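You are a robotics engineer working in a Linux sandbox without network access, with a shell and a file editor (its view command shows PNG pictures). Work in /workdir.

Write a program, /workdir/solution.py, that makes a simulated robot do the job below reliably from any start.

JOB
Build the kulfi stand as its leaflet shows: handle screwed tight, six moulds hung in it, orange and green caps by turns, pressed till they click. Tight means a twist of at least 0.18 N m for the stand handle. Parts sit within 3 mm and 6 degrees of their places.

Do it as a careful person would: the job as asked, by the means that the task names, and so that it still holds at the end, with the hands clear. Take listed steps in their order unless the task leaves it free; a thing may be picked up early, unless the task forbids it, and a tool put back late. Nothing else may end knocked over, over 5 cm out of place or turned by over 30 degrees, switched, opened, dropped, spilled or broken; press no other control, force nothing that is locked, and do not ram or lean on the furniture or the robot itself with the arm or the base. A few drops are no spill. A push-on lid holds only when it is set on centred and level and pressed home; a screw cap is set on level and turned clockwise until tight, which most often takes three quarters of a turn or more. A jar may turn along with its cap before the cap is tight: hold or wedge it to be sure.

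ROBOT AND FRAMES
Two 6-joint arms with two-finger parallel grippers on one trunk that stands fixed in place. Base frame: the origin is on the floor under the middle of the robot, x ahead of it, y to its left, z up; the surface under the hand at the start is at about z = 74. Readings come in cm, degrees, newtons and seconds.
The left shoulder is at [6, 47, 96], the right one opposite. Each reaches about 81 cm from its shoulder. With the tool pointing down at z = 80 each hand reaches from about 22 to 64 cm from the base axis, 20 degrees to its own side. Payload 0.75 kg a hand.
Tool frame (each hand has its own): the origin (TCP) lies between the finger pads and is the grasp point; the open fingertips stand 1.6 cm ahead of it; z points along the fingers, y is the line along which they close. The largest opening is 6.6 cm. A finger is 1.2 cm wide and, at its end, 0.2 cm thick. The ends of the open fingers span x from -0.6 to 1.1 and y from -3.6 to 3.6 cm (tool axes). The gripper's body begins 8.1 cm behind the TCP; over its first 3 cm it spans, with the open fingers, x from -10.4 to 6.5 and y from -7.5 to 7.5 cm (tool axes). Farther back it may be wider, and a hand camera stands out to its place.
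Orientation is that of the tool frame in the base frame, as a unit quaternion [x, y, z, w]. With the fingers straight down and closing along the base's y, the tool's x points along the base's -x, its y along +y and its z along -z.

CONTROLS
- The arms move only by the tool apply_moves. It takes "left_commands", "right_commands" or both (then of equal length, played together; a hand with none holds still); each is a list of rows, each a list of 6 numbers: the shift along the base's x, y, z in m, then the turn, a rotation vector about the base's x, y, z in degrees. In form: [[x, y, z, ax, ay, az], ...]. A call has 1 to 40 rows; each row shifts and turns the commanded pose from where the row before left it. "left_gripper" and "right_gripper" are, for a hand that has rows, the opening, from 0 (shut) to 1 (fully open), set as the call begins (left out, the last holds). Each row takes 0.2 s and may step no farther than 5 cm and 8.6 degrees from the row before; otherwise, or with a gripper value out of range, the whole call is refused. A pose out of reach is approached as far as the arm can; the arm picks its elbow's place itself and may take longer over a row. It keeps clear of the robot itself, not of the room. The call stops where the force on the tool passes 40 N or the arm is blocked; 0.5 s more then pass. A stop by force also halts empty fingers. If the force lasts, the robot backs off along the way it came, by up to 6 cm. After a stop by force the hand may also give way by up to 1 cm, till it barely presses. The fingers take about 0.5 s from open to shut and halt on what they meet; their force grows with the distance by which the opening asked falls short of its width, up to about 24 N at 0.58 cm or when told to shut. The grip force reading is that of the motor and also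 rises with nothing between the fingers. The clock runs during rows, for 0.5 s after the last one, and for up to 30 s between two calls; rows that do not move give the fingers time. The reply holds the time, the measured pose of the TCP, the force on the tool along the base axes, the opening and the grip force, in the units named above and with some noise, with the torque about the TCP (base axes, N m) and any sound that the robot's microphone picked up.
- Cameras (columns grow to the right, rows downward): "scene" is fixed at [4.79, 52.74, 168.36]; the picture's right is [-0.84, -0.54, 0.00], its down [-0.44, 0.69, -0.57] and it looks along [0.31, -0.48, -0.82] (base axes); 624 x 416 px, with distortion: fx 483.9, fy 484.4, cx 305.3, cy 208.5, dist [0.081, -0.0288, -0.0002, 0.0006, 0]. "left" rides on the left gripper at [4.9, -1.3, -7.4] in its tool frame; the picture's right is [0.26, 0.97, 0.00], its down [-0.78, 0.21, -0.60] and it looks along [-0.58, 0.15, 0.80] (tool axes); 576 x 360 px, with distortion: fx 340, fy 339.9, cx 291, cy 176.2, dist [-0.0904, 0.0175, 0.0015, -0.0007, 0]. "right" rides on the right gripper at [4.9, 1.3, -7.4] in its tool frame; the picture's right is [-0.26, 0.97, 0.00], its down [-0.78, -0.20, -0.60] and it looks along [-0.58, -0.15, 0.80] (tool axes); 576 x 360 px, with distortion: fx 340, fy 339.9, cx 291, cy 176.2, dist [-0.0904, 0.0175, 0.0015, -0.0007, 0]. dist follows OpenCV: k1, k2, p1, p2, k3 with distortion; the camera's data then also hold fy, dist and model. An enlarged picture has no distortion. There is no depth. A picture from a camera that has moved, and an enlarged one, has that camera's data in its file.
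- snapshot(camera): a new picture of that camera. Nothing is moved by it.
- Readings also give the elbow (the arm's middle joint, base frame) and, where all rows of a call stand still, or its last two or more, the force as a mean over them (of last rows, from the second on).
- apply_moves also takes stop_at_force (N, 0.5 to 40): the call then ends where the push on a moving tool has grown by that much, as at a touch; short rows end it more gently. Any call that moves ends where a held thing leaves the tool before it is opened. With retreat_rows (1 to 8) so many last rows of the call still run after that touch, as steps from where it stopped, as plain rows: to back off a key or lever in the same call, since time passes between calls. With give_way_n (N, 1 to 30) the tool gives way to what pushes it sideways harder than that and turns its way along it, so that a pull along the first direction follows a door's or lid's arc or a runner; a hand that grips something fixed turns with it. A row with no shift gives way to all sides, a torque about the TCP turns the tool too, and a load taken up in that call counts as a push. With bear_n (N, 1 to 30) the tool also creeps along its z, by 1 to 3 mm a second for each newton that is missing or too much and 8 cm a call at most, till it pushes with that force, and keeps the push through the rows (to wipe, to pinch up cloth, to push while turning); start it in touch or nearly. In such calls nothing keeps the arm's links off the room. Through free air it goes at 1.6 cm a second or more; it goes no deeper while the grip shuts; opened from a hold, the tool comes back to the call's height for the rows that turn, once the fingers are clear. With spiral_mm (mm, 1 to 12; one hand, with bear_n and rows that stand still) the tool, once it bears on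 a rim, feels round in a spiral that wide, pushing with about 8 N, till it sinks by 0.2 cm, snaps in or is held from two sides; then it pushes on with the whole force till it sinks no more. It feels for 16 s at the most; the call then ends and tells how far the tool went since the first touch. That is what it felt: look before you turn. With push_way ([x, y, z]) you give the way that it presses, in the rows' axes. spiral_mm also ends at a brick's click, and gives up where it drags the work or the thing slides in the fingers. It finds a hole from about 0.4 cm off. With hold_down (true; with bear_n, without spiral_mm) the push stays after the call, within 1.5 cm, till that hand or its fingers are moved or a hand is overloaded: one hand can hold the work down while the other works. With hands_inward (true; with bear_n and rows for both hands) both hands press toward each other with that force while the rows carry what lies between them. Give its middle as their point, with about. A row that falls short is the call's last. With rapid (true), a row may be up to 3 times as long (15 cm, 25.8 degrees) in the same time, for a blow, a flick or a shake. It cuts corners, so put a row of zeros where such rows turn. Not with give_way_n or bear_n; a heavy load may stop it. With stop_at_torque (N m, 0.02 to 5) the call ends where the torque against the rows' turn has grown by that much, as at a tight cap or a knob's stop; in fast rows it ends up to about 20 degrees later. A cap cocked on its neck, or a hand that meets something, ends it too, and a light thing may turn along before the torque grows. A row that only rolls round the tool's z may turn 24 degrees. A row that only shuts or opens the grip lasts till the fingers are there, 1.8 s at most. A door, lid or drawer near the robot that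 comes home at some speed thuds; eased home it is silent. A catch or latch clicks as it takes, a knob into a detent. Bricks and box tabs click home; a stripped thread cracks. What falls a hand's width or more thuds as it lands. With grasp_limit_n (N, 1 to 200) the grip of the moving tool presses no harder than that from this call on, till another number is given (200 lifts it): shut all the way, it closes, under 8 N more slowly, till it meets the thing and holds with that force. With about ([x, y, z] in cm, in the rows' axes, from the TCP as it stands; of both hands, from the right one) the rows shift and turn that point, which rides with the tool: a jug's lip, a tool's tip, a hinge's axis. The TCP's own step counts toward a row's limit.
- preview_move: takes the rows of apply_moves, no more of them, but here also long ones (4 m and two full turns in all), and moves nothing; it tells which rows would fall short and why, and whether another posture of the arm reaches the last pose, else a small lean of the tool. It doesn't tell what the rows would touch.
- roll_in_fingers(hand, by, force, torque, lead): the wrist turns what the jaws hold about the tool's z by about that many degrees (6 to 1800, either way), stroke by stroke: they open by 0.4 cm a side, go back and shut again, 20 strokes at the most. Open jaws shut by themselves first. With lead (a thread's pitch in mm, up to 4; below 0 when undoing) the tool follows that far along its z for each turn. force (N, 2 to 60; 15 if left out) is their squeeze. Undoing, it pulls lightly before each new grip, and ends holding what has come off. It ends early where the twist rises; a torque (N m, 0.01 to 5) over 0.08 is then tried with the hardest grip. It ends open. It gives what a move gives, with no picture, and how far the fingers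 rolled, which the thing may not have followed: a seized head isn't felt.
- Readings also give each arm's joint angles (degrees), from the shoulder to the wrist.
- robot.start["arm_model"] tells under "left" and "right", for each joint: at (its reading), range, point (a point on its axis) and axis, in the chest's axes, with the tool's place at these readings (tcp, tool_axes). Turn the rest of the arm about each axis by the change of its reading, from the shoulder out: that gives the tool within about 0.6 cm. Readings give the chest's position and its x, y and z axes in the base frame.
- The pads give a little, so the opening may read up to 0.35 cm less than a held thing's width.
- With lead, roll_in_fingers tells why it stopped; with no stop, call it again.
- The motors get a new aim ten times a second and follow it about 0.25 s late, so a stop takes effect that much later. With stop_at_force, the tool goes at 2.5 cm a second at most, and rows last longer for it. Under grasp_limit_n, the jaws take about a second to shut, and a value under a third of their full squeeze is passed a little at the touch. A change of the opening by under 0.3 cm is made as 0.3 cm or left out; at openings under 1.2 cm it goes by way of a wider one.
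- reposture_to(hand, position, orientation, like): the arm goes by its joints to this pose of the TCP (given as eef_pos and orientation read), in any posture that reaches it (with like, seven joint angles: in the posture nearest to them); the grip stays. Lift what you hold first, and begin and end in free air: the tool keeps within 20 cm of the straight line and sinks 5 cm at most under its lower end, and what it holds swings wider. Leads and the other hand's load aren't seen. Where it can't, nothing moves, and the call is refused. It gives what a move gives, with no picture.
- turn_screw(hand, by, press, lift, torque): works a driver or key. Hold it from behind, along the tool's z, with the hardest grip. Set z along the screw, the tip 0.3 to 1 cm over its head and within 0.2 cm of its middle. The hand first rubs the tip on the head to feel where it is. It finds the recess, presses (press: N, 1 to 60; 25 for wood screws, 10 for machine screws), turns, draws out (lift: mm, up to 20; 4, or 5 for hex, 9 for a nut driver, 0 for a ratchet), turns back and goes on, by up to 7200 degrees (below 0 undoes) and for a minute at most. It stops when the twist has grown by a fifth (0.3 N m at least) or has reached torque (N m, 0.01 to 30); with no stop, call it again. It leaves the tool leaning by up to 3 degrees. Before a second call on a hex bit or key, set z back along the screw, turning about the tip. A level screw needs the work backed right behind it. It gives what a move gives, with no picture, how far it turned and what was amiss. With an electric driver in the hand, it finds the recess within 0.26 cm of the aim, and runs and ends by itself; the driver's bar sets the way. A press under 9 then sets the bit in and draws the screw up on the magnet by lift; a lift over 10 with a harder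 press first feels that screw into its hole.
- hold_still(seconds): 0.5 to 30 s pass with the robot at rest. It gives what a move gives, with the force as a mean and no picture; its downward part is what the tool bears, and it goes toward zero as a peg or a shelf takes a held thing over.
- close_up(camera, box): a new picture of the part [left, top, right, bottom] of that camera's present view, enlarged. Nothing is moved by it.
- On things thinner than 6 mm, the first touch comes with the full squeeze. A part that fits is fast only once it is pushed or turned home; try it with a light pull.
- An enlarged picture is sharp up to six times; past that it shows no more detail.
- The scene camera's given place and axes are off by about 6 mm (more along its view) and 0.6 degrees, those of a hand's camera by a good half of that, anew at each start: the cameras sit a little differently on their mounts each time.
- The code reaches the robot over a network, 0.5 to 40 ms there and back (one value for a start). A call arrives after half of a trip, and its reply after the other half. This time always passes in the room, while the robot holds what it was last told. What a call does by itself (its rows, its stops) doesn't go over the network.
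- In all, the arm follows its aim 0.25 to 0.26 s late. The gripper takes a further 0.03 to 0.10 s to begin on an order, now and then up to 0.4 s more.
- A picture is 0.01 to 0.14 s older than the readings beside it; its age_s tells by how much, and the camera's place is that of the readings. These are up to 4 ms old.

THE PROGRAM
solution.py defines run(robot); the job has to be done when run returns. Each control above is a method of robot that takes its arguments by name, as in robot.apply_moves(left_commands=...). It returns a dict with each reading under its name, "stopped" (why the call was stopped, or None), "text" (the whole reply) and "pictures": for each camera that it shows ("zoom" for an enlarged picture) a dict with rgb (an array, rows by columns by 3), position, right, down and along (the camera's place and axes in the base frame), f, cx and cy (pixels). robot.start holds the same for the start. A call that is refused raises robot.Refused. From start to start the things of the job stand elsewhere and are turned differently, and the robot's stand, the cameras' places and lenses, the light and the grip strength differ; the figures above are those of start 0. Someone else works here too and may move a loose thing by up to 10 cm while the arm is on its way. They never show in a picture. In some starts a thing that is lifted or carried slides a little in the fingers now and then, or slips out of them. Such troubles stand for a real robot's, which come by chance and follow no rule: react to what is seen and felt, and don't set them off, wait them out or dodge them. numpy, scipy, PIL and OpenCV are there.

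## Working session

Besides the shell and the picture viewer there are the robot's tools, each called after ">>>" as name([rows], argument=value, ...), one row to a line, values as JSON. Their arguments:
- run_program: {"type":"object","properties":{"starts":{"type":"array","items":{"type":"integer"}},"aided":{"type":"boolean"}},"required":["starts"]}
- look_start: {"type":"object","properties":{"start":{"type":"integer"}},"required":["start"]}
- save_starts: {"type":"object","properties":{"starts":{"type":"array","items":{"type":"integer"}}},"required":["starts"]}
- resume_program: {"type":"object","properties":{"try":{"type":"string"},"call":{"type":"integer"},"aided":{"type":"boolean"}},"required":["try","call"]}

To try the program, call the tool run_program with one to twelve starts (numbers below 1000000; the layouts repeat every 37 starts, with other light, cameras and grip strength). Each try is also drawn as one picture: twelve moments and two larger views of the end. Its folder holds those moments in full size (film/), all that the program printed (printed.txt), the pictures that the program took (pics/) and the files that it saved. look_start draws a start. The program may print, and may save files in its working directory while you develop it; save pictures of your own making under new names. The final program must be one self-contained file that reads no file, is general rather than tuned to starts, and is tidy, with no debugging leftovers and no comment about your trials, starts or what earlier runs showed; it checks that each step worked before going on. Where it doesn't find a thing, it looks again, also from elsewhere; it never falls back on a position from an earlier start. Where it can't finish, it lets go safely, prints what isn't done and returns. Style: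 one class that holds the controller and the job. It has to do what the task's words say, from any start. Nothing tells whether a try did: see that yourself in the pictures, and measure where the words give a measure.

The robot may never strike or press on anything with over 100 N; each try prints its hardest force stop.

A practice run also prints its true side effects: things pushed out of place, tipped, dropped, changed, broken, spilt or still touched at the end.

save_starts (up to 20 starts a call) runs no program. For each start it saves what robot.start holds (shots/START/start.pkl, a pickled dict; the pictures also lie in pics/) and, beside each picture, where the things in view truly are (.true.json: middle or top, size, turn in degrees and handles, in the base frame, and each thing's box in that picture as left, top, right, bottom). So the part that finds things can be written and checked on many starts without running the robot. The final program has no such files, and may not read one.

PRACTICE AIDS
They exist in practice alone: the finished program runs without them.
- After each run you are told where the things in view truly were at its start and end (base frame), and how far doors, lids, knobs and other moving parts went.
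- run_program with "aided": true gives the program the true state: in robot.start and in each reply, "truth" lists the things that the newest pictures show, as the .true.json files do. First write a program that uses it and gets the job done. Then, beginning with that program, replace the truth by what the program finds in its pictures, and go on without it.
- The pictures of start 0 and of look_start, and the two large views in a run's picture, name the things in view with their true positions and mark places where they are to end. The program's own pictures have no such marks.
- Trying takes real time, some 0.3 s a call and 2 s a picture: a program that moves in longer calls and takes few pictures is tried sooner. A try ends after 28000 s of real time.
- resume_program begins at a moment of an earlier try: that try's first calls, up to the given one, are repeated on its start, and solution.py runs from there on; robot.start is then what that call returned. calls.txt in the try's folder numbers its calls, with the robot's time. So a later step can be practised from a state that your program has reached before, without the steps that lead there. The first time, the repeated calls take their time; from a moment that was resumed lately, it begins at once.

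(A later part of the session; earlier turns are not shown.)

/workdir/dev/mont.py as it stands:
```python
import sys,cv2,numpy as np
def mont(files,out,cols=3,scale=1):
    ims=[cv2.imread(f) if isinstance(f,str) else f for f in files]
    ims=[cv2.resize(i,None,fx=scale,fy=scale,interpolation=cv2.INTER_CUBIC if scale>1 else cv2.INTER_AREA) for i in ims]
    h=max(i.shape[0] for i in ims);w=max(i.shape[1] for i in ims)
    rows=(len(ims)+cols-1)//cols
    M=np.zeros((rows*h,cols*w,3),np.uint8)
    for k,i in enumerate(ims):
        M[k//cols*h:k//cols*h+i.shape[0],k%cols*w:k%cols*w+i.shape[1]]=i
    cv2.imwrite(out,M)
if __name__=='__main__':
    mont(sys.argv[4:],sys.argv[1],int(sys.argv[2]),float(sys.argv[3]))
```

>>> run_program(starts=[0], aided=true)

```text
start 0: the program ran to its end; ended at 3 s after 15 calls; force stops 0; side effects: none; picture: runs/003_start0/film.png
truly, at the start (base frame, cm): kulfi stand foot middle [49.8, -4.5, 79.1], turned -173.0 degrees; black sleeve middle [33.0, 33.8, 77.7], turned -40.0 degrees; holed disc middle [55.4, -29.9, 75.8], turned -90.0 degrees; kulfi mould middle [41.2, 29.0, 79.5], turned 92.0 degrees; kulfi mould middle [48.2, 41.4, 75.7], turned 170.0 degrees; kulfi mould middle [62.8, 34.2, 78.3], turned -121.0 degrees; kulfi mould middle [41.5, 21.0, 79.5], turned 92.0 degrees; kulfi mould middle [49.5, 21.3, 79.5], turned 92.0 degrees; kulfi mould middle [66.2, 22.9, 75.7], turned 38.0 degrees; stand handle middle [34.9, 18.9, 76.1], turned -88.0 degrees; orange cap middle [34.8, -22.0, 75.6], turned 90.0 degrees; green cap middle [34.7, -37.6, 75.6], turned 90.0 degrees; orange cap middle [34.7, -29.8, 75.6], turned 90.0 degrees; green cap middle [42.0, -22.1, 75.6], turned 90.0 degrees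; orange cap middle [41.9, -29.9, 75.6], turned 90.0 degrees; green cap middle [41.9, -37.7, 75.6], turned 90.0 degrees
truly, at the end (base frame, cm): kulfi stand foot middle [49.8, -4.5, 79.1], turned -173.0 degrees; black sleeve middle [33.0, 33.8, 77.7], turned -40.0 degrees; holed disc middle [55.4, -29.9, 75.8], turned -90.0 degrees; kulfi mould middle [41.2, 29.0, 79.5], turned 92.0 degrees; kulfi mould middle [48.2, 41.4, 75.7], turned 170.0 degrees; kulfi mould middle [62.8, 34.2, 78.3], turned -121.0 degrees; kulfi mould middle [41.5, 21.0, 79.5], turned 92.0 degrees; kulfi mould middle [49.5, 21.3, 79.5], turned 92.0 degrees; kulfi mould middle [66.2, 22.9, 75.7], turned 38.0 degrees; stand handle middle [34.9, 18.9, 76.1], turned -88.0 degrees; orange cap middle [34.8, -22.0, 75.6], turned 90.0 degrees; green cap middle [34.7, -37.6, 75.6], turned 90.0 degrees; orange cap middle [34.7, -29.8, 75.6], turned 90.0 degrees; green cap middle [42.0, -22.1, 75.6], turned 90.0 degrees; orange cap middle [41.9, -29.9, 75.6], turned 90.0 degrees; green cap middle [41.9, -37.7, 75.6], turned 90.0 degrees
p', 'centre': [41.9, -29.9, 75.6], 'size': [4.8, 4.8, 1.6], 'yaw': 90.0, 'tilt': 0, 'foot_top_z': [74.8, 76.4]}, {'name': 'green cap', 'centre': [41.9, -37.7, 75.6], 'size': [4.8, 4.8, 1.6], 'yaw': 90.0, 'tilt': 0, 'foot_top_z': [74.8, 76.4]}], 'pictures': {}}
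{'stopped': None, 'text': 'every row is in reach', 'every row is in reach': '', 'truth': [{'name': 'kulfi stand foot', 'centre': [49.8, -4.5, 79.1], 'size': [15.2, 15.2, 10.2], 'yaw': -173.0, 'tilt': 0, 'foot_top_z': [74.0, 84.2]}, {'name': 'black sleeve', 'centre': [33.0, 33.8, 77.7], 'size': [2.0, 2.0, 5.8], 'yaw': -40.0, 'tilt': 0, 'foot_top_z': [74.8, 80.6]}, {'name': 'holed disc', 'centre': [55.4, -29.9, 75.8], 'size': [17.6, 17.6, 2.0], 'yaw': -90.0, 'tilt': 0, 'foot_top_z': [74.8, 76.8]}, {'name': 'kulfi mould', 'centre': [41.2, 29.0, 79.5], 'size': [4.2, 4.2, 8.6], 'yaw': 92.0, 'tilt': 0, 'foot_top_z': [75.2, 83.8]}, {'name': 'kulfi mould', 'centre': [48.2, 41.4, 75.7], 'size': [4.2, 4.2, 8.6], 'yaw': 170.0, 'tilt': 77, 'foot_top_z': [72.4, 79.0]}, {'name': 'kulfi mould', 'centre': [62.8, 34.2, 78.3], 'size': [4.2, 4.2, 8.6], 'yaw': -121.0, 'tilt': 0, 'foot_top_z': [74.0, 82.6]}, {'name': 'kulfi mould', 'centre': [41.5, 21.0, 79.5], 'size': [4.2, 4.2, 8.6], 'yaw': 92.0, 'tilt': 0, 'foot_top_z': [75.2, 83.8]}, {'name': 'kulfi mould', 'centre': [49.5, 21.3, 79.5], 'size': [4.2, 4.2, 8.6], 'yaw': 92.0, 'tilt': 0, 'foot_top_z': [75.2, 83.8]}, {'name': 'kulfi mould', 'centre': [66.2, 22.9, 75.7], 'size': [4.2, 4.2, 8.6], 'yaw': 38.0, 'tilt': 77, 'foot_top_z': [72.5, 79.0]}, {'name': 'stand handle', 'centre': [34.9, 18.9, 76.1], 'size': [2.9, 2.9, 8.4], 'yaw': -88.0, 'tilt': 87, 'foot_top_z': [73.9, 78.3]}, {'name': 'orange cap', 'centre': [34.8, -22.0, 75.6], 'size': [4.8, 4.8, 1.6], 'yaw': 90.0, 'tilt': 0, 'foot_top_z': [74.8, 76.4]}, {'name': 'green cap', 'centre': [34.7, -37.6, 75.6], 'size': [4.8, 4.8, 1.6], 'yaw': 90.0, 'tilt': 0, 'foot_top_z': [74.8, 76.4]}, {'name': 'orange cap', 'centre': [34.7, -29.8, 75.6], 'size': [4.8, 4.8, 1.6], 'yaw': 90.0, 'tilt': 0, 'foot_top_z':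 [74.8, 76.4]}, {'name': 'green cap', 'centre': [42.0, -22.1, 75.6], 'size': [4.8, 4.8, 1.6], 'yaw': 90.0, 'tilt': 0, 'foot_top_z': [74.8, 76.4]}, {'name': 'orange cap', 'centre': [41.9, -29.9, 75.6], 'size': [4.8, 4.8, 1.6], 'yaw': 90.0, 'tilt': 0, 'foot_top_z': [74.8, 76.4]}, {'name': 'green cap', 'centre': [41.9, -37.7, 75.6], 'size': [4.8, 4.8, 1.6], 'yaw': 90.0, 'tilt': 0, 'foot_top_z': [74.8, 76.4]}], 'pictures': {}}
```

```bash
cd /workdir; ls -R runs/003_start0 | head -60; cut -c1-600 runs/003_start0/printed.txt; cat runs/003_start0/calls.txt
```

```text
runs/003_start0:
calls.txt
film
film.png
pics
printed.txt
solution.py

runs/003_start0/film:
00_0s.png
01_0s.png
02_0s.png
03_0s.png
04_0s.png
05_0s.png
06_3s.png
07_3s.png
08_3s.png
09_3s.png
10_3s.png
11_3s.png

runs/003_start0/pics:
000_left.json
000_left.png
000_right.json
000_right.png
000_scene.json
000_scene.png
001_zoom.json
001_zoom.png
002_zoom.json
002_zoom.png
003_zoom.json
003_zoom.png
004_zoom.json
004_zoom.png
005_zoom.json
005_zoom.png
006_zoom.json
006_zoom.png
007_zoom.json
007_zoom.png
008_zoom.json
008_zoom.png
009_zoom.json
009_zoom.png
010_zoom.json
010_zoom.png
013_left.json
013_left.png
['Refused', 'start']
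dict_keys(['stopped', 'text', 'time_s', 'left_eef_pos', 'left_orientation', 'left_contact_force', 'left_ft_torque', 'left_finger_gap', 'left_gripper_force', 'left_joint angles', 'left_elbow', 'right_eef_pos', 'right_orientation', 'right_contact_force', 'right_ft_torque', 'right_finger_gap', 'right_gripper_force', 'right_joint angles', 'right_elbow', 'chest position', 'chest axes', 'truth', 'pictures', 'arm_model'])
[{'name': 'kulfi stand foot', 'centre': [49.8, -4.5, 79.1], 'size': [15.2, 15.2, 10.2], 'yaw': -173.0, 'tilt': 0, 'foot_top_z': [74.0, 84.2]}, {'name': 'black sleeve', 'centre': [33.0, 33.8, 77.7], 'size': [2.0, 2.0, 5.8], 'yaw': -40.0, 'tilt': 0, 'foot_top_z': [74.8, 80.6]}, {'name': 'holed disc', 'centre': [55.4, -29.9, 75.8], 'size': [17.6, 17.6, 2.0], 'yaw': -90.0, 'tilt': 0, 'foot_top_z': [74.8, 76.8]}, {'name': 'kulfi mould', 'centre': [41.2, 29.0, 79.5], 'size': [4.2, 4.2, 8.6], 'yaw': 92.0, 'tilt': 0, 'foot_top_z': [75.2, 83.8]}, {'name': 'kulfi mould', 'centre': [48.2, 41.4, 75.7], 's
2.00 times; it has an f, cx and cy of its own 0.5437319278717041
{'position': array([  4.79,  52.74, 168.36]), 'right': array([-0.8431, -0.5378,  0.    ]), 'down': array([-0.4416,  0.6924, -0.5706]), 'along': array([ 0.3069, -0.4811, -0.8212]), 'f': 967.4, 'cx': 616.6, 'cy': 400.9, 'age_s': 0.098, 'rgb': (414, 624, 3)}
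time_s: 1.5
left_eef_pos: [31.83, 15.52, 104.29]
left_orientation: [0.0, 1.0, 0.01, -0.008]
left_contact_force: [-2.0, 3.2, -2.8]
left_ft_torque: [-0.09, -0.07, -0.03]
left_finger_gap: 6.61
left_gripper_force: 0.1
left_joint angles: [50.7, 10.4, 0.0, 79.9, 0.0, 91.2, 50.6]
left_elbow: [13.08, 38.3, 124.4]
right_eef_pos: [31.38, -16.42, 109.57]
right_orientation: [-0.001, 1.0, -0.004, -0.004]
right_contact_force: [0.2, 0.5, 0.7]
right_ft_torque: [0.0, -0.02, -0.01]
right_finger_gap: 6.61
right_gripper_force: 0.2
right_joint angles: [50.2, 8.6, 0.0, 72.3, 0.1, 99.9, 50.2]
right_elbow: [12.6, -39.0, 124.79]
left joints allow a turn about the tool's z of: [220.0, -120.0]
chest position: [0.01, -0.0, 96.0]
chest axes: [[1.0, 0.0, 0.0], [0.0, 1.0, 0.0], [0.0, 0.0, 1.0]] 0.8909380435943604 dict_keys(['stopped', 'text', 'time_s', 'left_eef_pos', 'left_orientation', 'left_contact_force', 'left_ft_torque', 'left_finger_gap', 'left_gripper_force', 'left_joint angles', 'left_elbow', 'right_eef_pos', 'right_orientation', 'right_contact_force', 'right_ft_torque', 'right_finger_gap', 'right_gripper_force', 'right_joint angles', 'right_elbow', "left joints allow a turn about the tool's z of", 'chest position', 'chest axes', 'truth', 'pictures']) dict_keys([])
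time_s: 2.6
left_eef_pos: [31.83, 15.52, 104.34]
left_orientation: [0.0, 1.0, 0.01, -0.008]
left_contact_force: [-2.2, 3.4, -3.3]
left_mean force: [-2.63, 3.08, -3.05]
left_ft_torque: [-0.12, -0.14, 0.0]
left_finger_gap: 6.61
left_gripper_force: 0.0
left_joint angles: [50.7, 10.4, 0.0, 79.8, 0.0, 91.3, 50.6]
left_elbow: [13.08, 38.3, 124.4]
right_eef_pos: [31.38, -16.42, 109.57]
right_orientation: [-0.001, 1.0, -0.004, -0.004]
right_contact_force: [0.8, 0.8, 0.4]
right_mean force: [0.18, 0.76, 0.55]
right_ft_torque: [-0.04, -0.02, -0.03]
right_finger_gap: 6.61
right_gripper_force: 0.0
right_joint angles: [50.2, 8.6, 0.0, 72.3, 0.1, 99.9, 50.2]
right_elbow: [12.6, -39.0, 124.79]
chest position: [0.01, -0.0, 96.0]
chest axes: [[1.0, 0.0, 0.0], [0.0, 1.0, 0.0], [0.0, 0.0, 1.0]] 0.6444528102874756 dict_keys(['stopped', 'text', 'time_s', 'left_eef_pos', 'left_orientation', 'left_contact_force', 'left_mean force', 'left_ft_torque', 'left_finger_gap', 'left_gripper_force', 'left_joint angles', 'left_elbow', 'right_eef_pos', 'right_orientation', 'right_contact_force', 'right_mean force', 'right_ft_torque', 'right_finger_gap', 'right_gripper_force', 'right_joint angles', 'right_elbow', 'chest position', 'chest axes', 'truth', 'pictures'])
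taken 0.5729563236236572 dict_keys(['stopped', 'text', 'taken', 'truth', 'pictures'])
{'stopped': None, 'text': 'left hand would fall short: row 1 (row 1: the arm is stretched; short by 19.5 cm and 0.0 degrees; no clear posture reaches the last pose from here)', 'left hand would fall short': 'row 1 (row 1: the arm is stretched; short by 19.5 cm and 0.0 degrees; no clear posture reaches the last pose from here)', 'truth': [{'name': 'kulfi stand foot', 'centre': [49.8, -4.5, 79.1], 'size': [15.2, 15.2, 10.2], 'yaw': -173.0, 'tilt': 0, 'foot_top_z': [74.0, 84.2]}, {'name': 'black sleeve', 'centre': [33.0, 33.8, 77.7], 'size': [2.0, 2.0, 5.8], 'yaw': -40.0, 'tilt': 0, 'foot_top_z':
{'stopped': None, 'text': 'every row is in reach', 'every row is in reach': '', 'truth': [{'name': 'kulfi stand foot', 'centre': [49.8, -4.5, 79.1], 'size': [15.2, 15.2, 10.2], 'yaw': -173.0, 'tilt': 0, 'foot_top_z': [74.0, 84.2]}, {'name': 'black sleeve', 'centre': [33.0, 33.8, 77.7], 'size': [2.0, 2.0, 5.8], 'yaw': -40.0, 'tilt': 0, 'foot_top_z': [74.8, 80.6]}, {'name': 'holed disc', 'centre': [55.4, -29.9, 75.8], 'size': [17.6, 17.6, 2.0], 'yaw': -90.0, 'tilt': 0, 'foot_top_z': [74.8, 76.8]}, {'name': 'kulfi mould', 'centre': [41.2, 29.0, 79.5], 'size': [4.2, 4.2, 8.6], 'yaw': 92.0, 'tilt':
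1 0.0 s close_up
2 0.1 s close_up
3 0.1 s close_up
4 0.2 s close_up
5 0.2 s close_up
6 0.2 s close_up
7 0.3 s close_up
8 0.3 s close_up
9 0.4 s close_up
10 0.4 s close_up
11 1.5 s apply_moves
12 2.6 s hold_still
13 2.6 s snapshot
14 2.6 s preview_move
15 2.7 s preview_move
```

```bash
cd /workdir; P=runs/003_start0/pics; python3 dev/mont.py tmp/a.png 3 1 $P/00{1,2,3,4,5,6,7,8,9}_zoom.png $P/010_zoom.png
```

```text
(no output)
```

View /workdir/tmp/a.png

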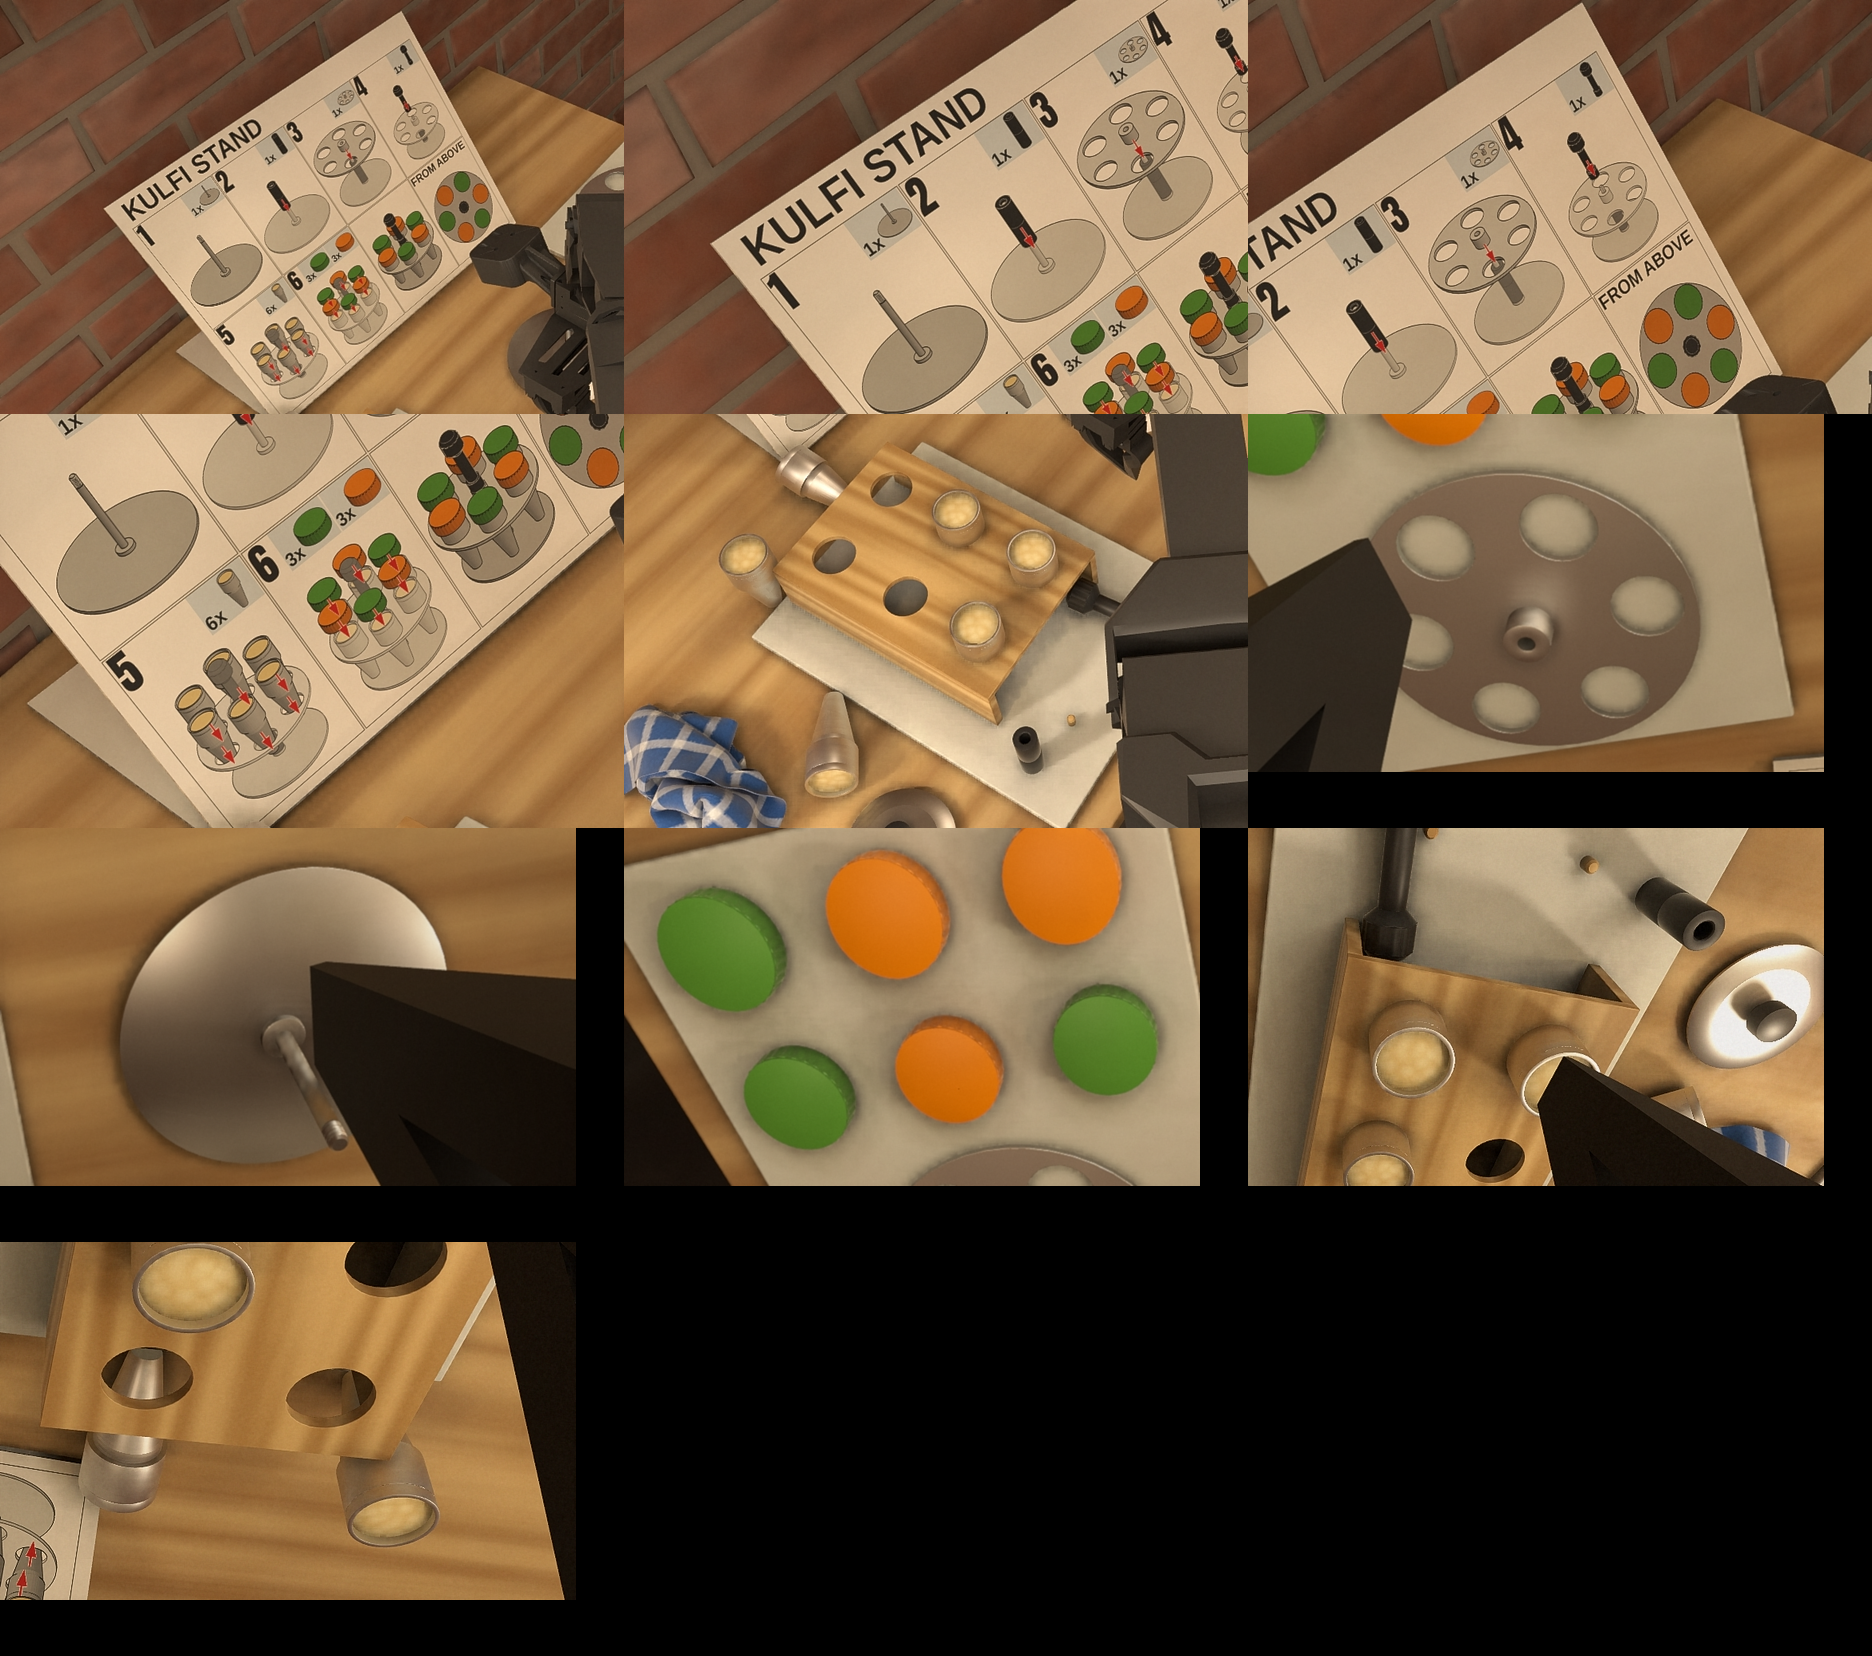

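View /workdir/runs/003_start0/film.png

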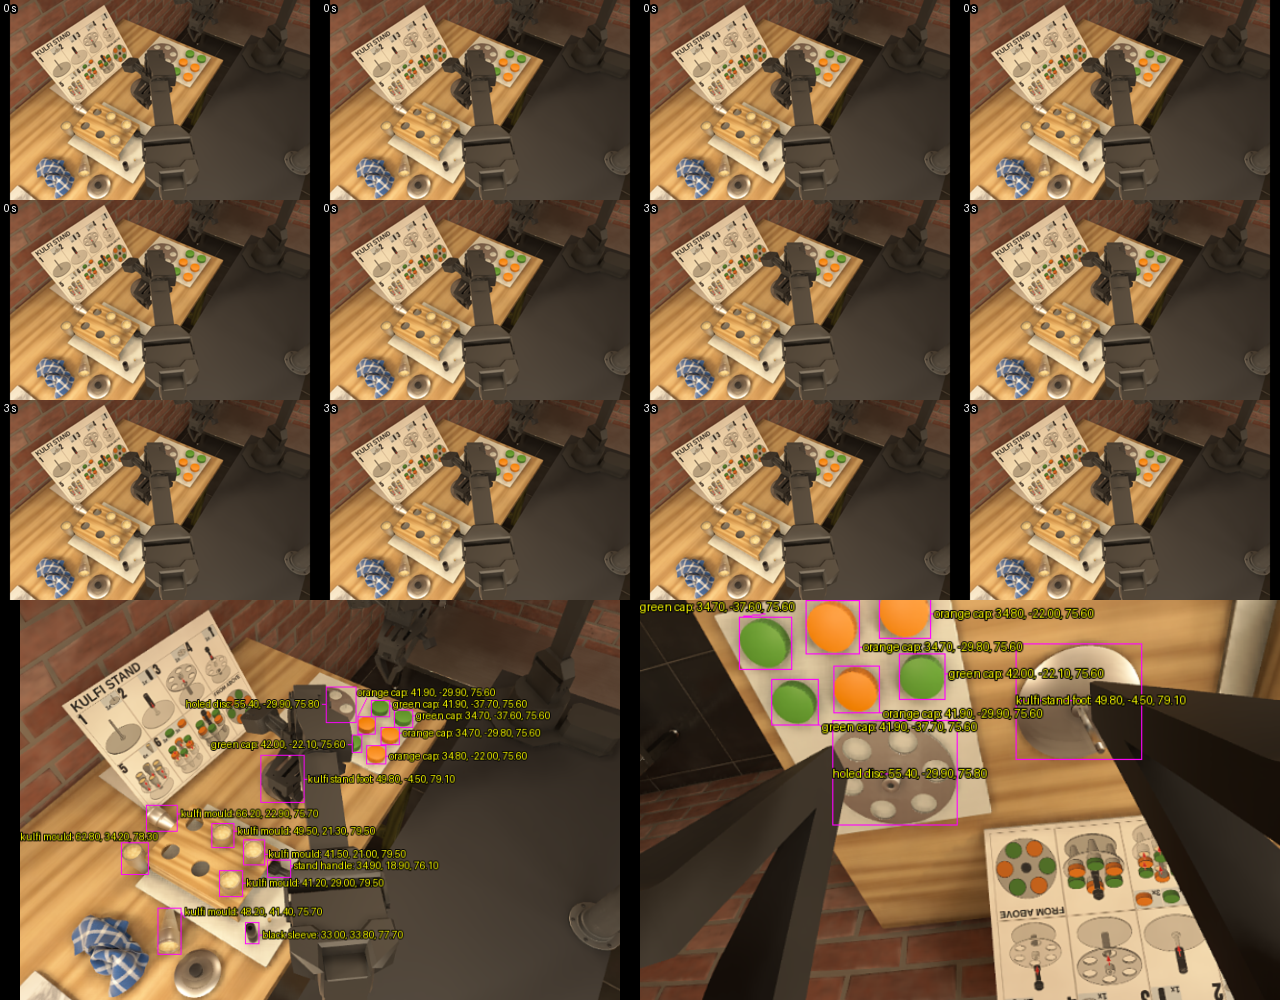

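```bash
cd /workdir; python3 - <<'E'
import json,pickle,numpy as np
np.set_printoptions(precision=1,suppress=True,linewidth=200)
for s in range(37):
    S=pickle.load(open(f'shots/{s}/start.pkl','rb'))
    t=json.load(open(f'shots/{s}/pics/000_scene.true.json'))['things']
    caps=np.array([k['centre'] for k in t if 'cap' in k['name']])
    foot=[k for k in t if 'foot' in k['name']][0]['centre']
    p=S['pictures']
    print(s,'L',np.array(S['left_eef_pos']).round(),'R',np.array(S['right_eef_pos']).round(),'sh',S['arm_model']['left']['point'][1],S['chest position'][2],'caps x %.0f-%.0f y %.0f..%.0f'%(caps[:,0].min(),caps[:,0].max(),caps[:,1].min(),caps[:,1].max()),'foot',foot[:2],'scene',p['scene']['position'].round(),round(p['scene']['f']),'f',p['left']['f'],p['right']['f'],p['left']['rgb'].shape[:2], [int(p[c]['rgb'].mean()) for c in ('scene','left','right')])
E
python3 dev/mont.py tmp/a.png 4 0.8 shots/{1,2,3,4,5,6,7,9,10,11,12,13,14,15,16,19}/pics/000_left.png
```

```text
0 L [ 32.  15. 102.] R [ 31. -16. 110.] sh [6.0, 47.0, 0.0] 96.0 caps x 35-42 y -38..-22 foot [49.8, -4.5] scene [  5.  53. 168.] 484 f 340.0 340.0 (360, 576) [103, 107, 96]
1 L [34.  9. 99.] R [ 31. -18. 112.] sh [6.0, 47.0, 0.0] 95.99 caps x 24-37 y -46..-22 foot [34.2, -8.6] scene [-13.  88. 227.] 548 f 340.0 340.0 (360, 576) [80, 103, 81]
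2 L [ 30.  19. 112.] R [ 38. -18.  99.] sh [6.0, 47.0, 0.0] 96.01 caps x 34-44 y -35..-13 foot [54.9, 2.1] scene [ 11.  73. 154.] 548 f 340.0 340.0 (360, 576) [88, 130, 94]
3 L [ 37.  20. 104.] R [ 33. -13. 102.] sh [6.0, 47.0, 0.0] 96.01 caps x 37-50 y -34..-11 foot [56.6, 2.8] scene [-11.  75. 182.] 548 f 340.0 340.0 (360, 576) [132, 130, 103]
4 L [ 36.  21. 103.] R [ 33. -12. 105.] sh [6.0, 47.0, 0.0] 96.0 caps x 33-44 y -40..-19 foot [52.2, -2.6] scene [ 25.  54. 170.] 496 f 340.0 340.0 (360, 576) [95, 97, 115]
5 L [ 34.  11. 105.] R [ 36. -21. 107.] sh [6.0, 47.0, 0.0] 96.01 caps x 32-44 y -40..-21 foot [51.8, -2.2] scene [-31. 103. 215.] 548 f 340.0 340.0 (360, 576) [90, 100, 80]
6 L [ 33.  14. 102.] R [ 37. -20.  99.] sh [6.0, 47.0, 0.0] 96.0 caps x 28-40 y -42..-18 foot [53.9, -7.5] scene [-13.  82. 231.] 548 f 340.0 340.0 (360, 576) [82, 114, 82]
7 L [ 35.  23. 104.] R [35. -8. 99.] sh [6.0, 47.0, 0.0] 95.99 caps x 25-37 y -30..-10 foot [48.4, 9.0] scene [-22. 106. 218.] 548 f 340.0 340.0 (360, 576) [83, 97, 107]
8 L [30. 74. 98.] R [ 34.  -9. 104.] sh [6.0, 47.0, 0.0] 95.99 caps x 31-42 y -37..-15 foot [43.3, -1.2] scene [  5.  72. 176.] 351 f 340.0 340.0 (360, 576) [94, 149, 99]
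9 L [ 26.  13. 110.] R [ 27. -10. 107.] sh [6.0, 47.0, 0.0] 95.99 caps x 29-39 y -38..-15 foot [48.3, 3.7] scene [-30. 106. 201.] 548 f 340.0 340.0 (360, 576) [69, 90, 77]
10 L [38. 18. 99.] R [ 31. -16. 110.] sh [6.0, 47.0, 0.0] 96.01 caps x 40-52 y -42..-19 foot [60.1, -3.9] scene [ -9.  97. 211.] 548 f 340.0 340.0 (360, 576) [94, 103, 95]
11 L [ 33.  14. 104.] R [ 28.  -8. 108.] sh [6.0, 47.0, 0.0] 95.99 caps x 31-44 y -34..-12 foot [51.1, -0.6] scene [ 14. -66. 144.] 440 f 340.0 340.0 (360, 576) [101, 125, 104]
12 L [ 36.  68. 103.] R [ 30. -19. 108.] sh [6.0, 47.0, 0.0] 95.98 caps x 40-52 y -47..-22 foot [57.1, -7.6] scene [ 24.  80. 170.] 548 f 340.0 340.0 (360, 576) [88, 113, 86]
13 L [ 26.  12. 107.] R [ 33. -12.  99.] sh [6.0, 47.0, 0.0] 96.0 caps x 24-36 y -42..-18 foot [49.4, 0.0] scene [-14. 106. 208.] 548 f 340.0 340.0 (360, 576) [88, 102, 111]
14 L [ 31.  18. 109.] R [35. -7. 99.] sh [6.0, 47.0, 0.0] 96.0 caps x 32-45 y -27..-8 foot [49.3, 7.8] scene [ 15.  70. 156.] 524 f 340.0 340.0 (360, 576) [84, 106, 101]
15 L [ 33.  25. 112.] R [ 34. -10.  99.] sh [6.0, 47.0, 0.0] 95.99 caps x 39-52 y -30..-9 foot [63.8, 5.8] scene [ -7. -90. 221.] 548 f 340.0 340.0 (360, 576) [96, 89, 88]
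16 L [34.  9. 99.] R [ 36. -22. 104.] sh [6.0, 47.0, 0.0] 95.99 caps x 36-46 y -43..-24 foot [45.0, -7.2] scene [ 33. -81. 145.] 391 f 340.0 340.0 (360, 576) [93, 118, 104]
17 L [33. 12. 99.] R [ 37. -19.  99.] sh [6.0, 47.0, 0.0] 95.99 caps x 35-47 y -43..-24 foot [53.0, -3.8] scene [-31.  88. 212.] 548 f 340.0 340.0 (360, 576) [100, 116, 119]
18 L [ 28.   8. 107.] R [ 35. -23. 108.] sh [6.0, 47.0, 0.0] 96.0 caps x 34-47 y -45..-21 foot [49.2, -7.6] scene [ 33. -84. 143.] 400 f 340.0 340.0 (360, 576) [92, 92, 81]
19 L [35.  8. 99.] R [ 40. -22.  99.] sh [6.0, 47.0, 0.0] 96.0 caps x 44-55 y -47..-21 foot [60.9, -10.5] scene [  20. -112.  157.] 548 f 340.0 340.0 (360, 576) [76, 96, 86]
20 L [ 27.  10. 106.] R [ 37. -19.  99.] sh [6.0, 47.0, 0.0] 95.99 caps x 27-40 y -38..-22 foot [44.2, -4.3] scene [ 18. -84. 141.] 446 f 340.0 340.0 (360, 576) [81, 99, 83]
21 L [33. 12. 99.] R [ 26. -12. 110.] sh [6.0, 47.0, 0.0] 96.0 caps x 39-50 y -38..-16 foot [50.5, -0.3] scene [ 39.  65. 170.] 412 f 340.0 340.0 (360, 576) [88, 91, 81]
22 L [ 32.  16. 110.] R [ 34. -11.  99.] sh [6.0, 47.0, 0.0] 96.0 caps x 29-41 y -35..-17 foot [51.0, -0.5] scene [ 27. -52. 170.] 421 f 340.0 340.0 (360, 576) [90, 89, 97]
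23 L [35.  7. 99.] R [ 35. -24. 105.] sh [6.0, 47.0, 0.0] 95.99 caps x 34-46 y -43..-23 foot [48.4, -7.6] scene [ 18.  60. 196.] 548 f 340.0 340.0 (360, 576) [81, 90, 73]
24 L [33. 71. 98.] R [ 27. -11. 108.] sh [6.0, 47.0, 0.0] 95.99 caps x 33-46 y -41..-17 foot [55.3, -2.5] scene [ 29. -68. 161.] 338 f 340.0 340.0 (360, 576) [84, 120, 82]
25 L [ 34.  10. 105.] R [ 30. -19. 112.] sh [6.0, 47.0, 0.0] 96.0 caps x 37-47 y -45..-21 foot [46.3, -6.8] scene [ 23. 102. 162.] 548 f 340.0 340.0 (360, 576) [94, 112, 80]
26 L [ 33.  14. 104.] R [ 27.  -9. 105.] sh [6.0, 47.0, 0.0] 96.01 caps x 27-43 y -35..-15 foot [43.8, 1.4] scene [ 19.  75. 156.] 545 f 340.0 340.0 (360, 576) [107, 121, 118]
27 L [ 33.  26. 111.] R [ 34.  -9. 102.] sh [6.0, 47.0, 0.0] 96.0 caps x 32-51 y -30..-7 foot [58.2, 9.8] scene [ -2. 114. 159.] 548 f 340.0 340.0 (360, 576) [81, 124, 110]
28 L [ 37.  20. 103.] R [35. -6. 99.] sh [6.0, 47.0, 0.0] 96.0 caps x 29-41 y -35..-12 foot [38.7, 5.2] scene [  9.  74. 196.] 548 f 340.0 340.0 (360, 576) [78, 97, 93]
29 L [ 32.  16. 102.] R [ 34. -11.  99.] sh [6.0, 47.0, 0.0] 96.0 caps x 38-51 y -37..-11 foot [56.9, 3.9] scene [ 45.  74. 149.] 427 f 340.0 340.0 (360, 576) [75, 77, 93]
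30 L [ 28.   6. 104.] R [ 38. -34. 109.] sh [6.0, 47.0, 0.0] 96.0 caps x 28-40 y -52..-28 foot [42.7, -11.3] scene [ -27. -106.  214.] 548 f 340.0 340.0 (360, 576) [101, 89, 72]
31 L [38. 18. 99.] R [ 34.  -9. 102.] sh [6.0, 47.0, 0.0] 95.99 caps x 30-47 y -35..-12 foot [54.2, 3.3] scene [ 12.  90. 188.] 548 f 340.0 340.0 (360, 576) [70, 108, 106]
32 L [ 29.  20. 112.] R [ 28.  -8. 108.] sh [6.0, 47.0, 0.0] 96.01 caps x 37-50 y -32..-8 foot [48.7, 7.1] scene [ 30. -69. 144.] 412 f 340.0 340.0 (360, 576) [92, 103, 83]
33 L [ 32.  16. 103.] R [ 34. -10. 102.] sh [6.0, 47.0, 0.0] 96.0 caps x 33-45 y -34..-13 foot [47.4, 3.9] scene [  6. 106. 166.] 548 f 340.0 340.0 (360, 576) [75, 91, 87]
34 L [31. 73. 98.] R [ 34. -10. 104.] sh [6.0, 47.0, 0.0] 96.0 caps x 41-51 y -37..-14 foot [57.3, 3.8] scene [  1.  75. 167.] 377 f 340.0 340.0 (360, 576) [86, 108, 103]
35 L [ 29.   4. 106.] R [ 34. -25. 109.] sh [6.0, 47.0, 0.0] 96.02 caps x 33-52 y -52..-30 foot [55.2, -14.1] scene [-24.  92. 212.] 548 f 340.0 340.0 (360, 576) [92, 103, 112]
36 L [ 32.  15. 102.] R [ 33. -12.  99.] sh [6.0, 47.0, 0.0] 96.0 caps x 28-41 y -37..-17 foot [39.5, 2.0] scene [-37. 111. 205.] 548 f 340.0 340.0 (360, 576) [93, 122, 97]
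```

View /workdir/tmp/a.png

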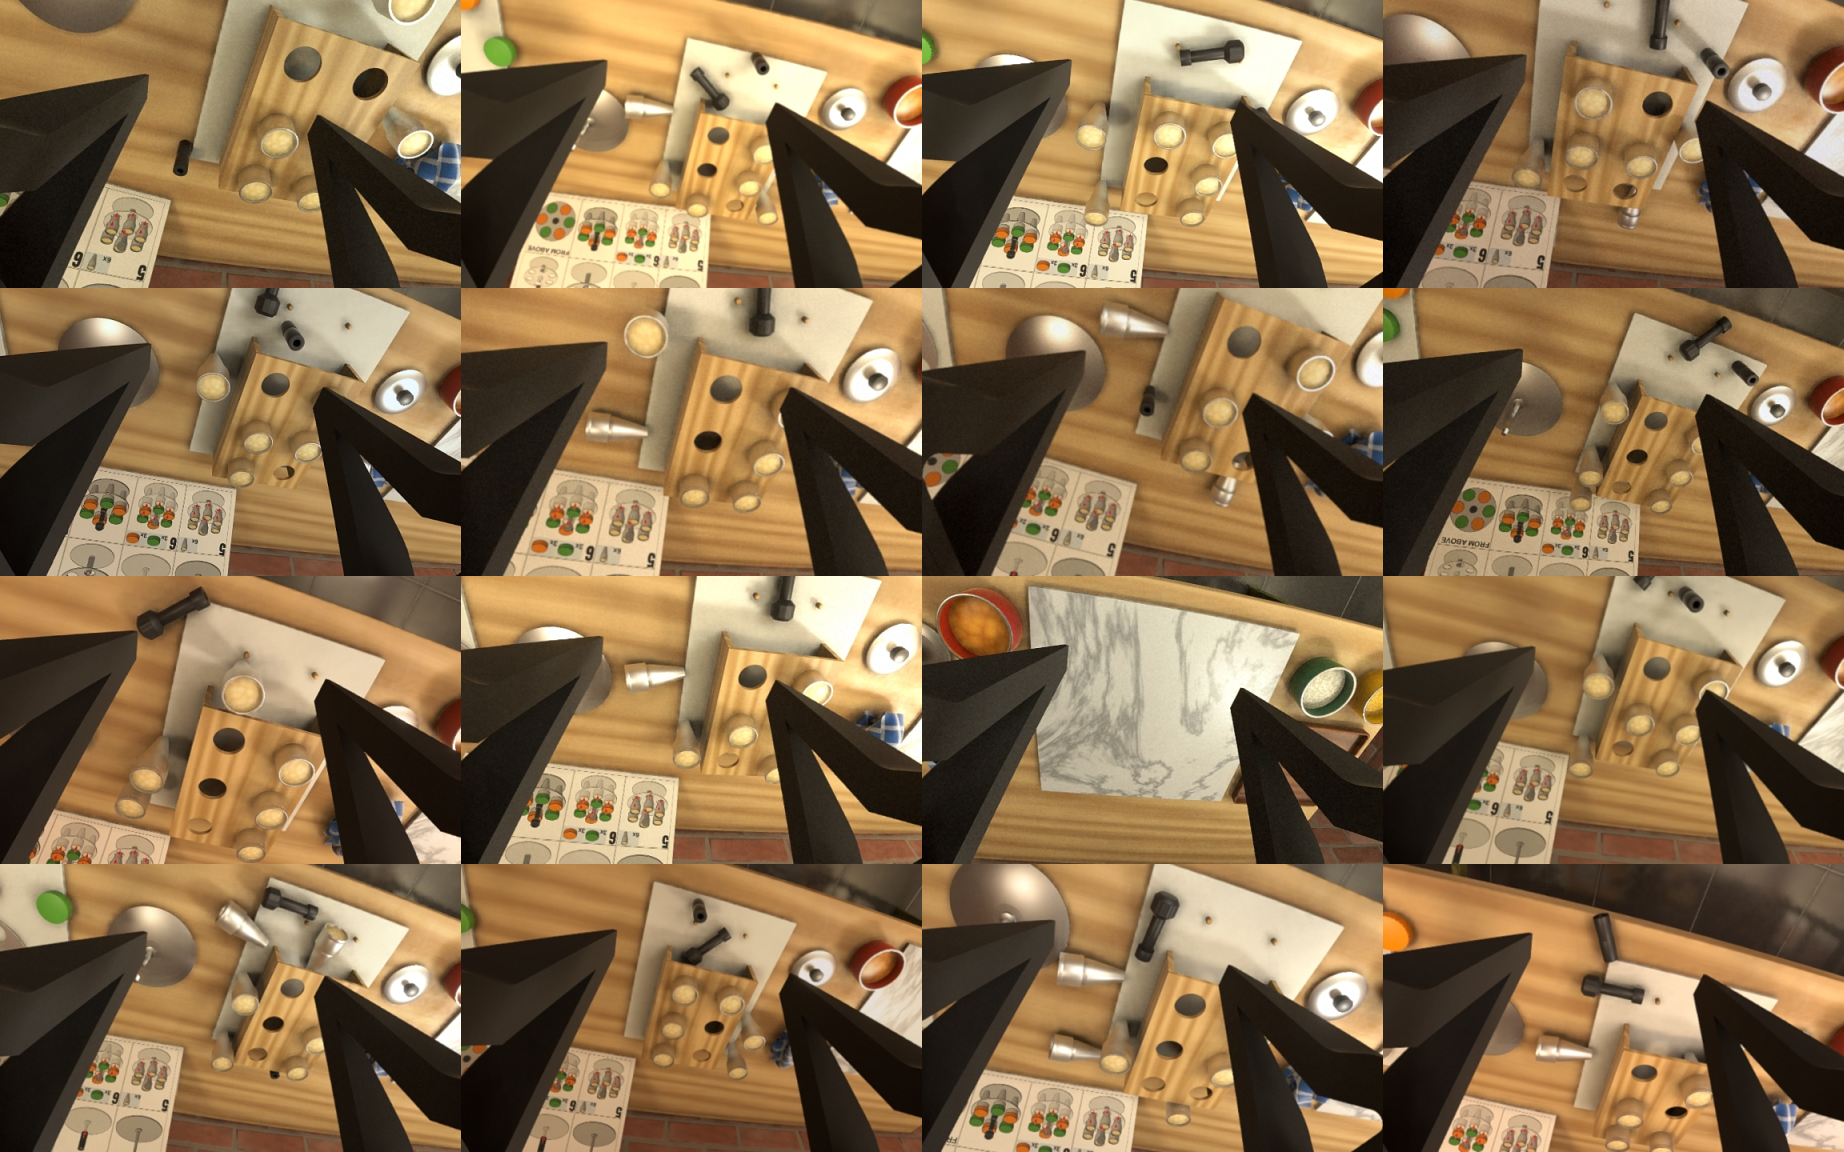

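```bash
cd /workdir; cat > dev/xbase.py <<'E'
import numpy as np, pickle, time
from scipy.spatial.transform import Rotation as Rot
np.set_printoptions(precision=2,suppress=True,linewidth=200)
def unit(v):
    v=np.asarray(v,float); return v/np.linalg.norm(v)
def rv(v): return Rot.from_rotvec(v,degrees=True).as_matrix()
def vr(R): return Rot.from_matrix(R).as_rotvec(degrees=True)
DOWN=np.diag([-1.,1,-1])
def ori(az,tilt,roll=0):
    "tool leaning outwards along azimuth az by tilt"
    return rv([0,0,az])@rv([0,-tilt,0])@DOWN@rv([0,0,roll])
class X:
    def __init__(s,robot):
        s.r=robot; s.last=robot.start; s.log=[]
        s.cmd={h:s.pose(h) for h in('left','right')}
    def pose(s,h):
        return np.array(s.last[h+'_eef_pos']),Rot.from_quat(s.last[h+'_orientation']).as_matrix()
    def rows(s,h,p,R,step=3.,ang=6.):
        p0,R0=s.cmd[h]; d=np.array(p)-p0; w=vr(R@R0.T)
        n=max(1,int(np.ceil(max(np.linalg.norm(d)/step,np.linalg.norm(w)/ang))))
        return [list(d/n/100)+list(w/n)]*n
    def go(s,h,p,R=None,grip=None,still=1,step=3.,ang=6.,**kw):
        if R is None: R=s.cmd[h][1]
        rows=s.rows(h,p,R,step,ang)+[[0]*6]*still
        if grip is not None: kw[h+'_gripper']=grip
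        for i in range(0,len(rows),40):
            s.last=s.r.apply_moves(**{h+'_commands':rows[i:i+40]},**kw)
            if s.last['stopped']: print('stopped',s.last['stopped']); break
        s.cmd[h]=(np.array(p,float),R)
        return s.last
    def err(s,h):
        p,R=s.pose(h); return p-s.cmd[h][0], vr(R@s.cmd[h][1].T)
    def snap(s,c,box=None,tag=''):
        r=s.r.snapshot(camera=c) if box is None else s.r.close_up(camera=c,box=box)
        pic=r['pictures'][c if box is None else 'zoom']
        s.log.append(dict(tag=tag,cam=c,pic=pic,read={k:v for k,v in s.last.items() if k not in('pictures',)},truth=r.get('truth'),cmd=dict(s.cmd)))
        return pic
    def save(s): pickle.dump(dict(log=s.log,start=s.r.start),open('log.pkl','wb'))
    def things(s,name):
        return [t for t in s.r.start['truth'] if name in t['name']]
E
cat > dev/e1.py <<'E'
CAM={'left':(np.array([4.9,-1.3,-7.4]),np.array([-0.58,0.15,0.80])),'right':(np.array([4.9,1.3,-7.4]),np.array([-0.58,-0.15,0.80]))}
def run(robot):
    x=X(robot); h='right'
    caps=np.mean([t['centre'] for t in x.things('cap')]+[x.things('disc')[0]['centre']]*2,0)
    x.go('left',x.cmd['left'][0]+[0,20,6])
    p,R=x.cmd[h]
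    for i in range(3):
        x.go(h,p); print('zero',*x.err(h))
    for d in ([2,0,0],[2,0,0],[-2,0,0],[-2,0,0],[0,2,0],[0,-2,0],[0,0,-2],[0,0,2],[0.2,0,0],[0.2,0,0],[0.2,0,0],[0.2,0,0],[0.2,0,0],[0.2,0,0]):
        p=p+d; x.go(h,p); print(d,*x.err(h),x.last[h+'_contact_force'])
    rng=np.random.default_rng(1)
    n=0
    while n<30:
        az=rng.uniform(-30,60);tilt=rng.uniform(-35,35);roll=rng.uniform(-50,50)
        R=ori(az,tilt,roll)
        c,a=CAM[h]
        dist=rng.uniform(30,40)
        look=R@unit(unit(a)+np.array([0.78,0.2,0.6])*0.15)
        p=caps-look*dist-R@c
        if p[2]<88 or np.hypot(p[0]-6,p[1]+47)<22 or p[1]>0: continue
        pv=robot.preview_move(right_commands=[list((p-x.cmd[h][0])/100)+list(vr(R@x.cmd[h][1].T))])
        if 'every row' not in pv['text']: continue
        x.go(h,p,R,still=2); print(n,p,*x.err(h),x.last[h+'_joint angles'],x.last[h+'_contact_force'])
        x.snap(h); n+=1
    x.save()
    print('\n'*3+'.'*3000)
E
cat dev/xbase.py dev/e1.py > solution.py
```

```text
(no output)
```

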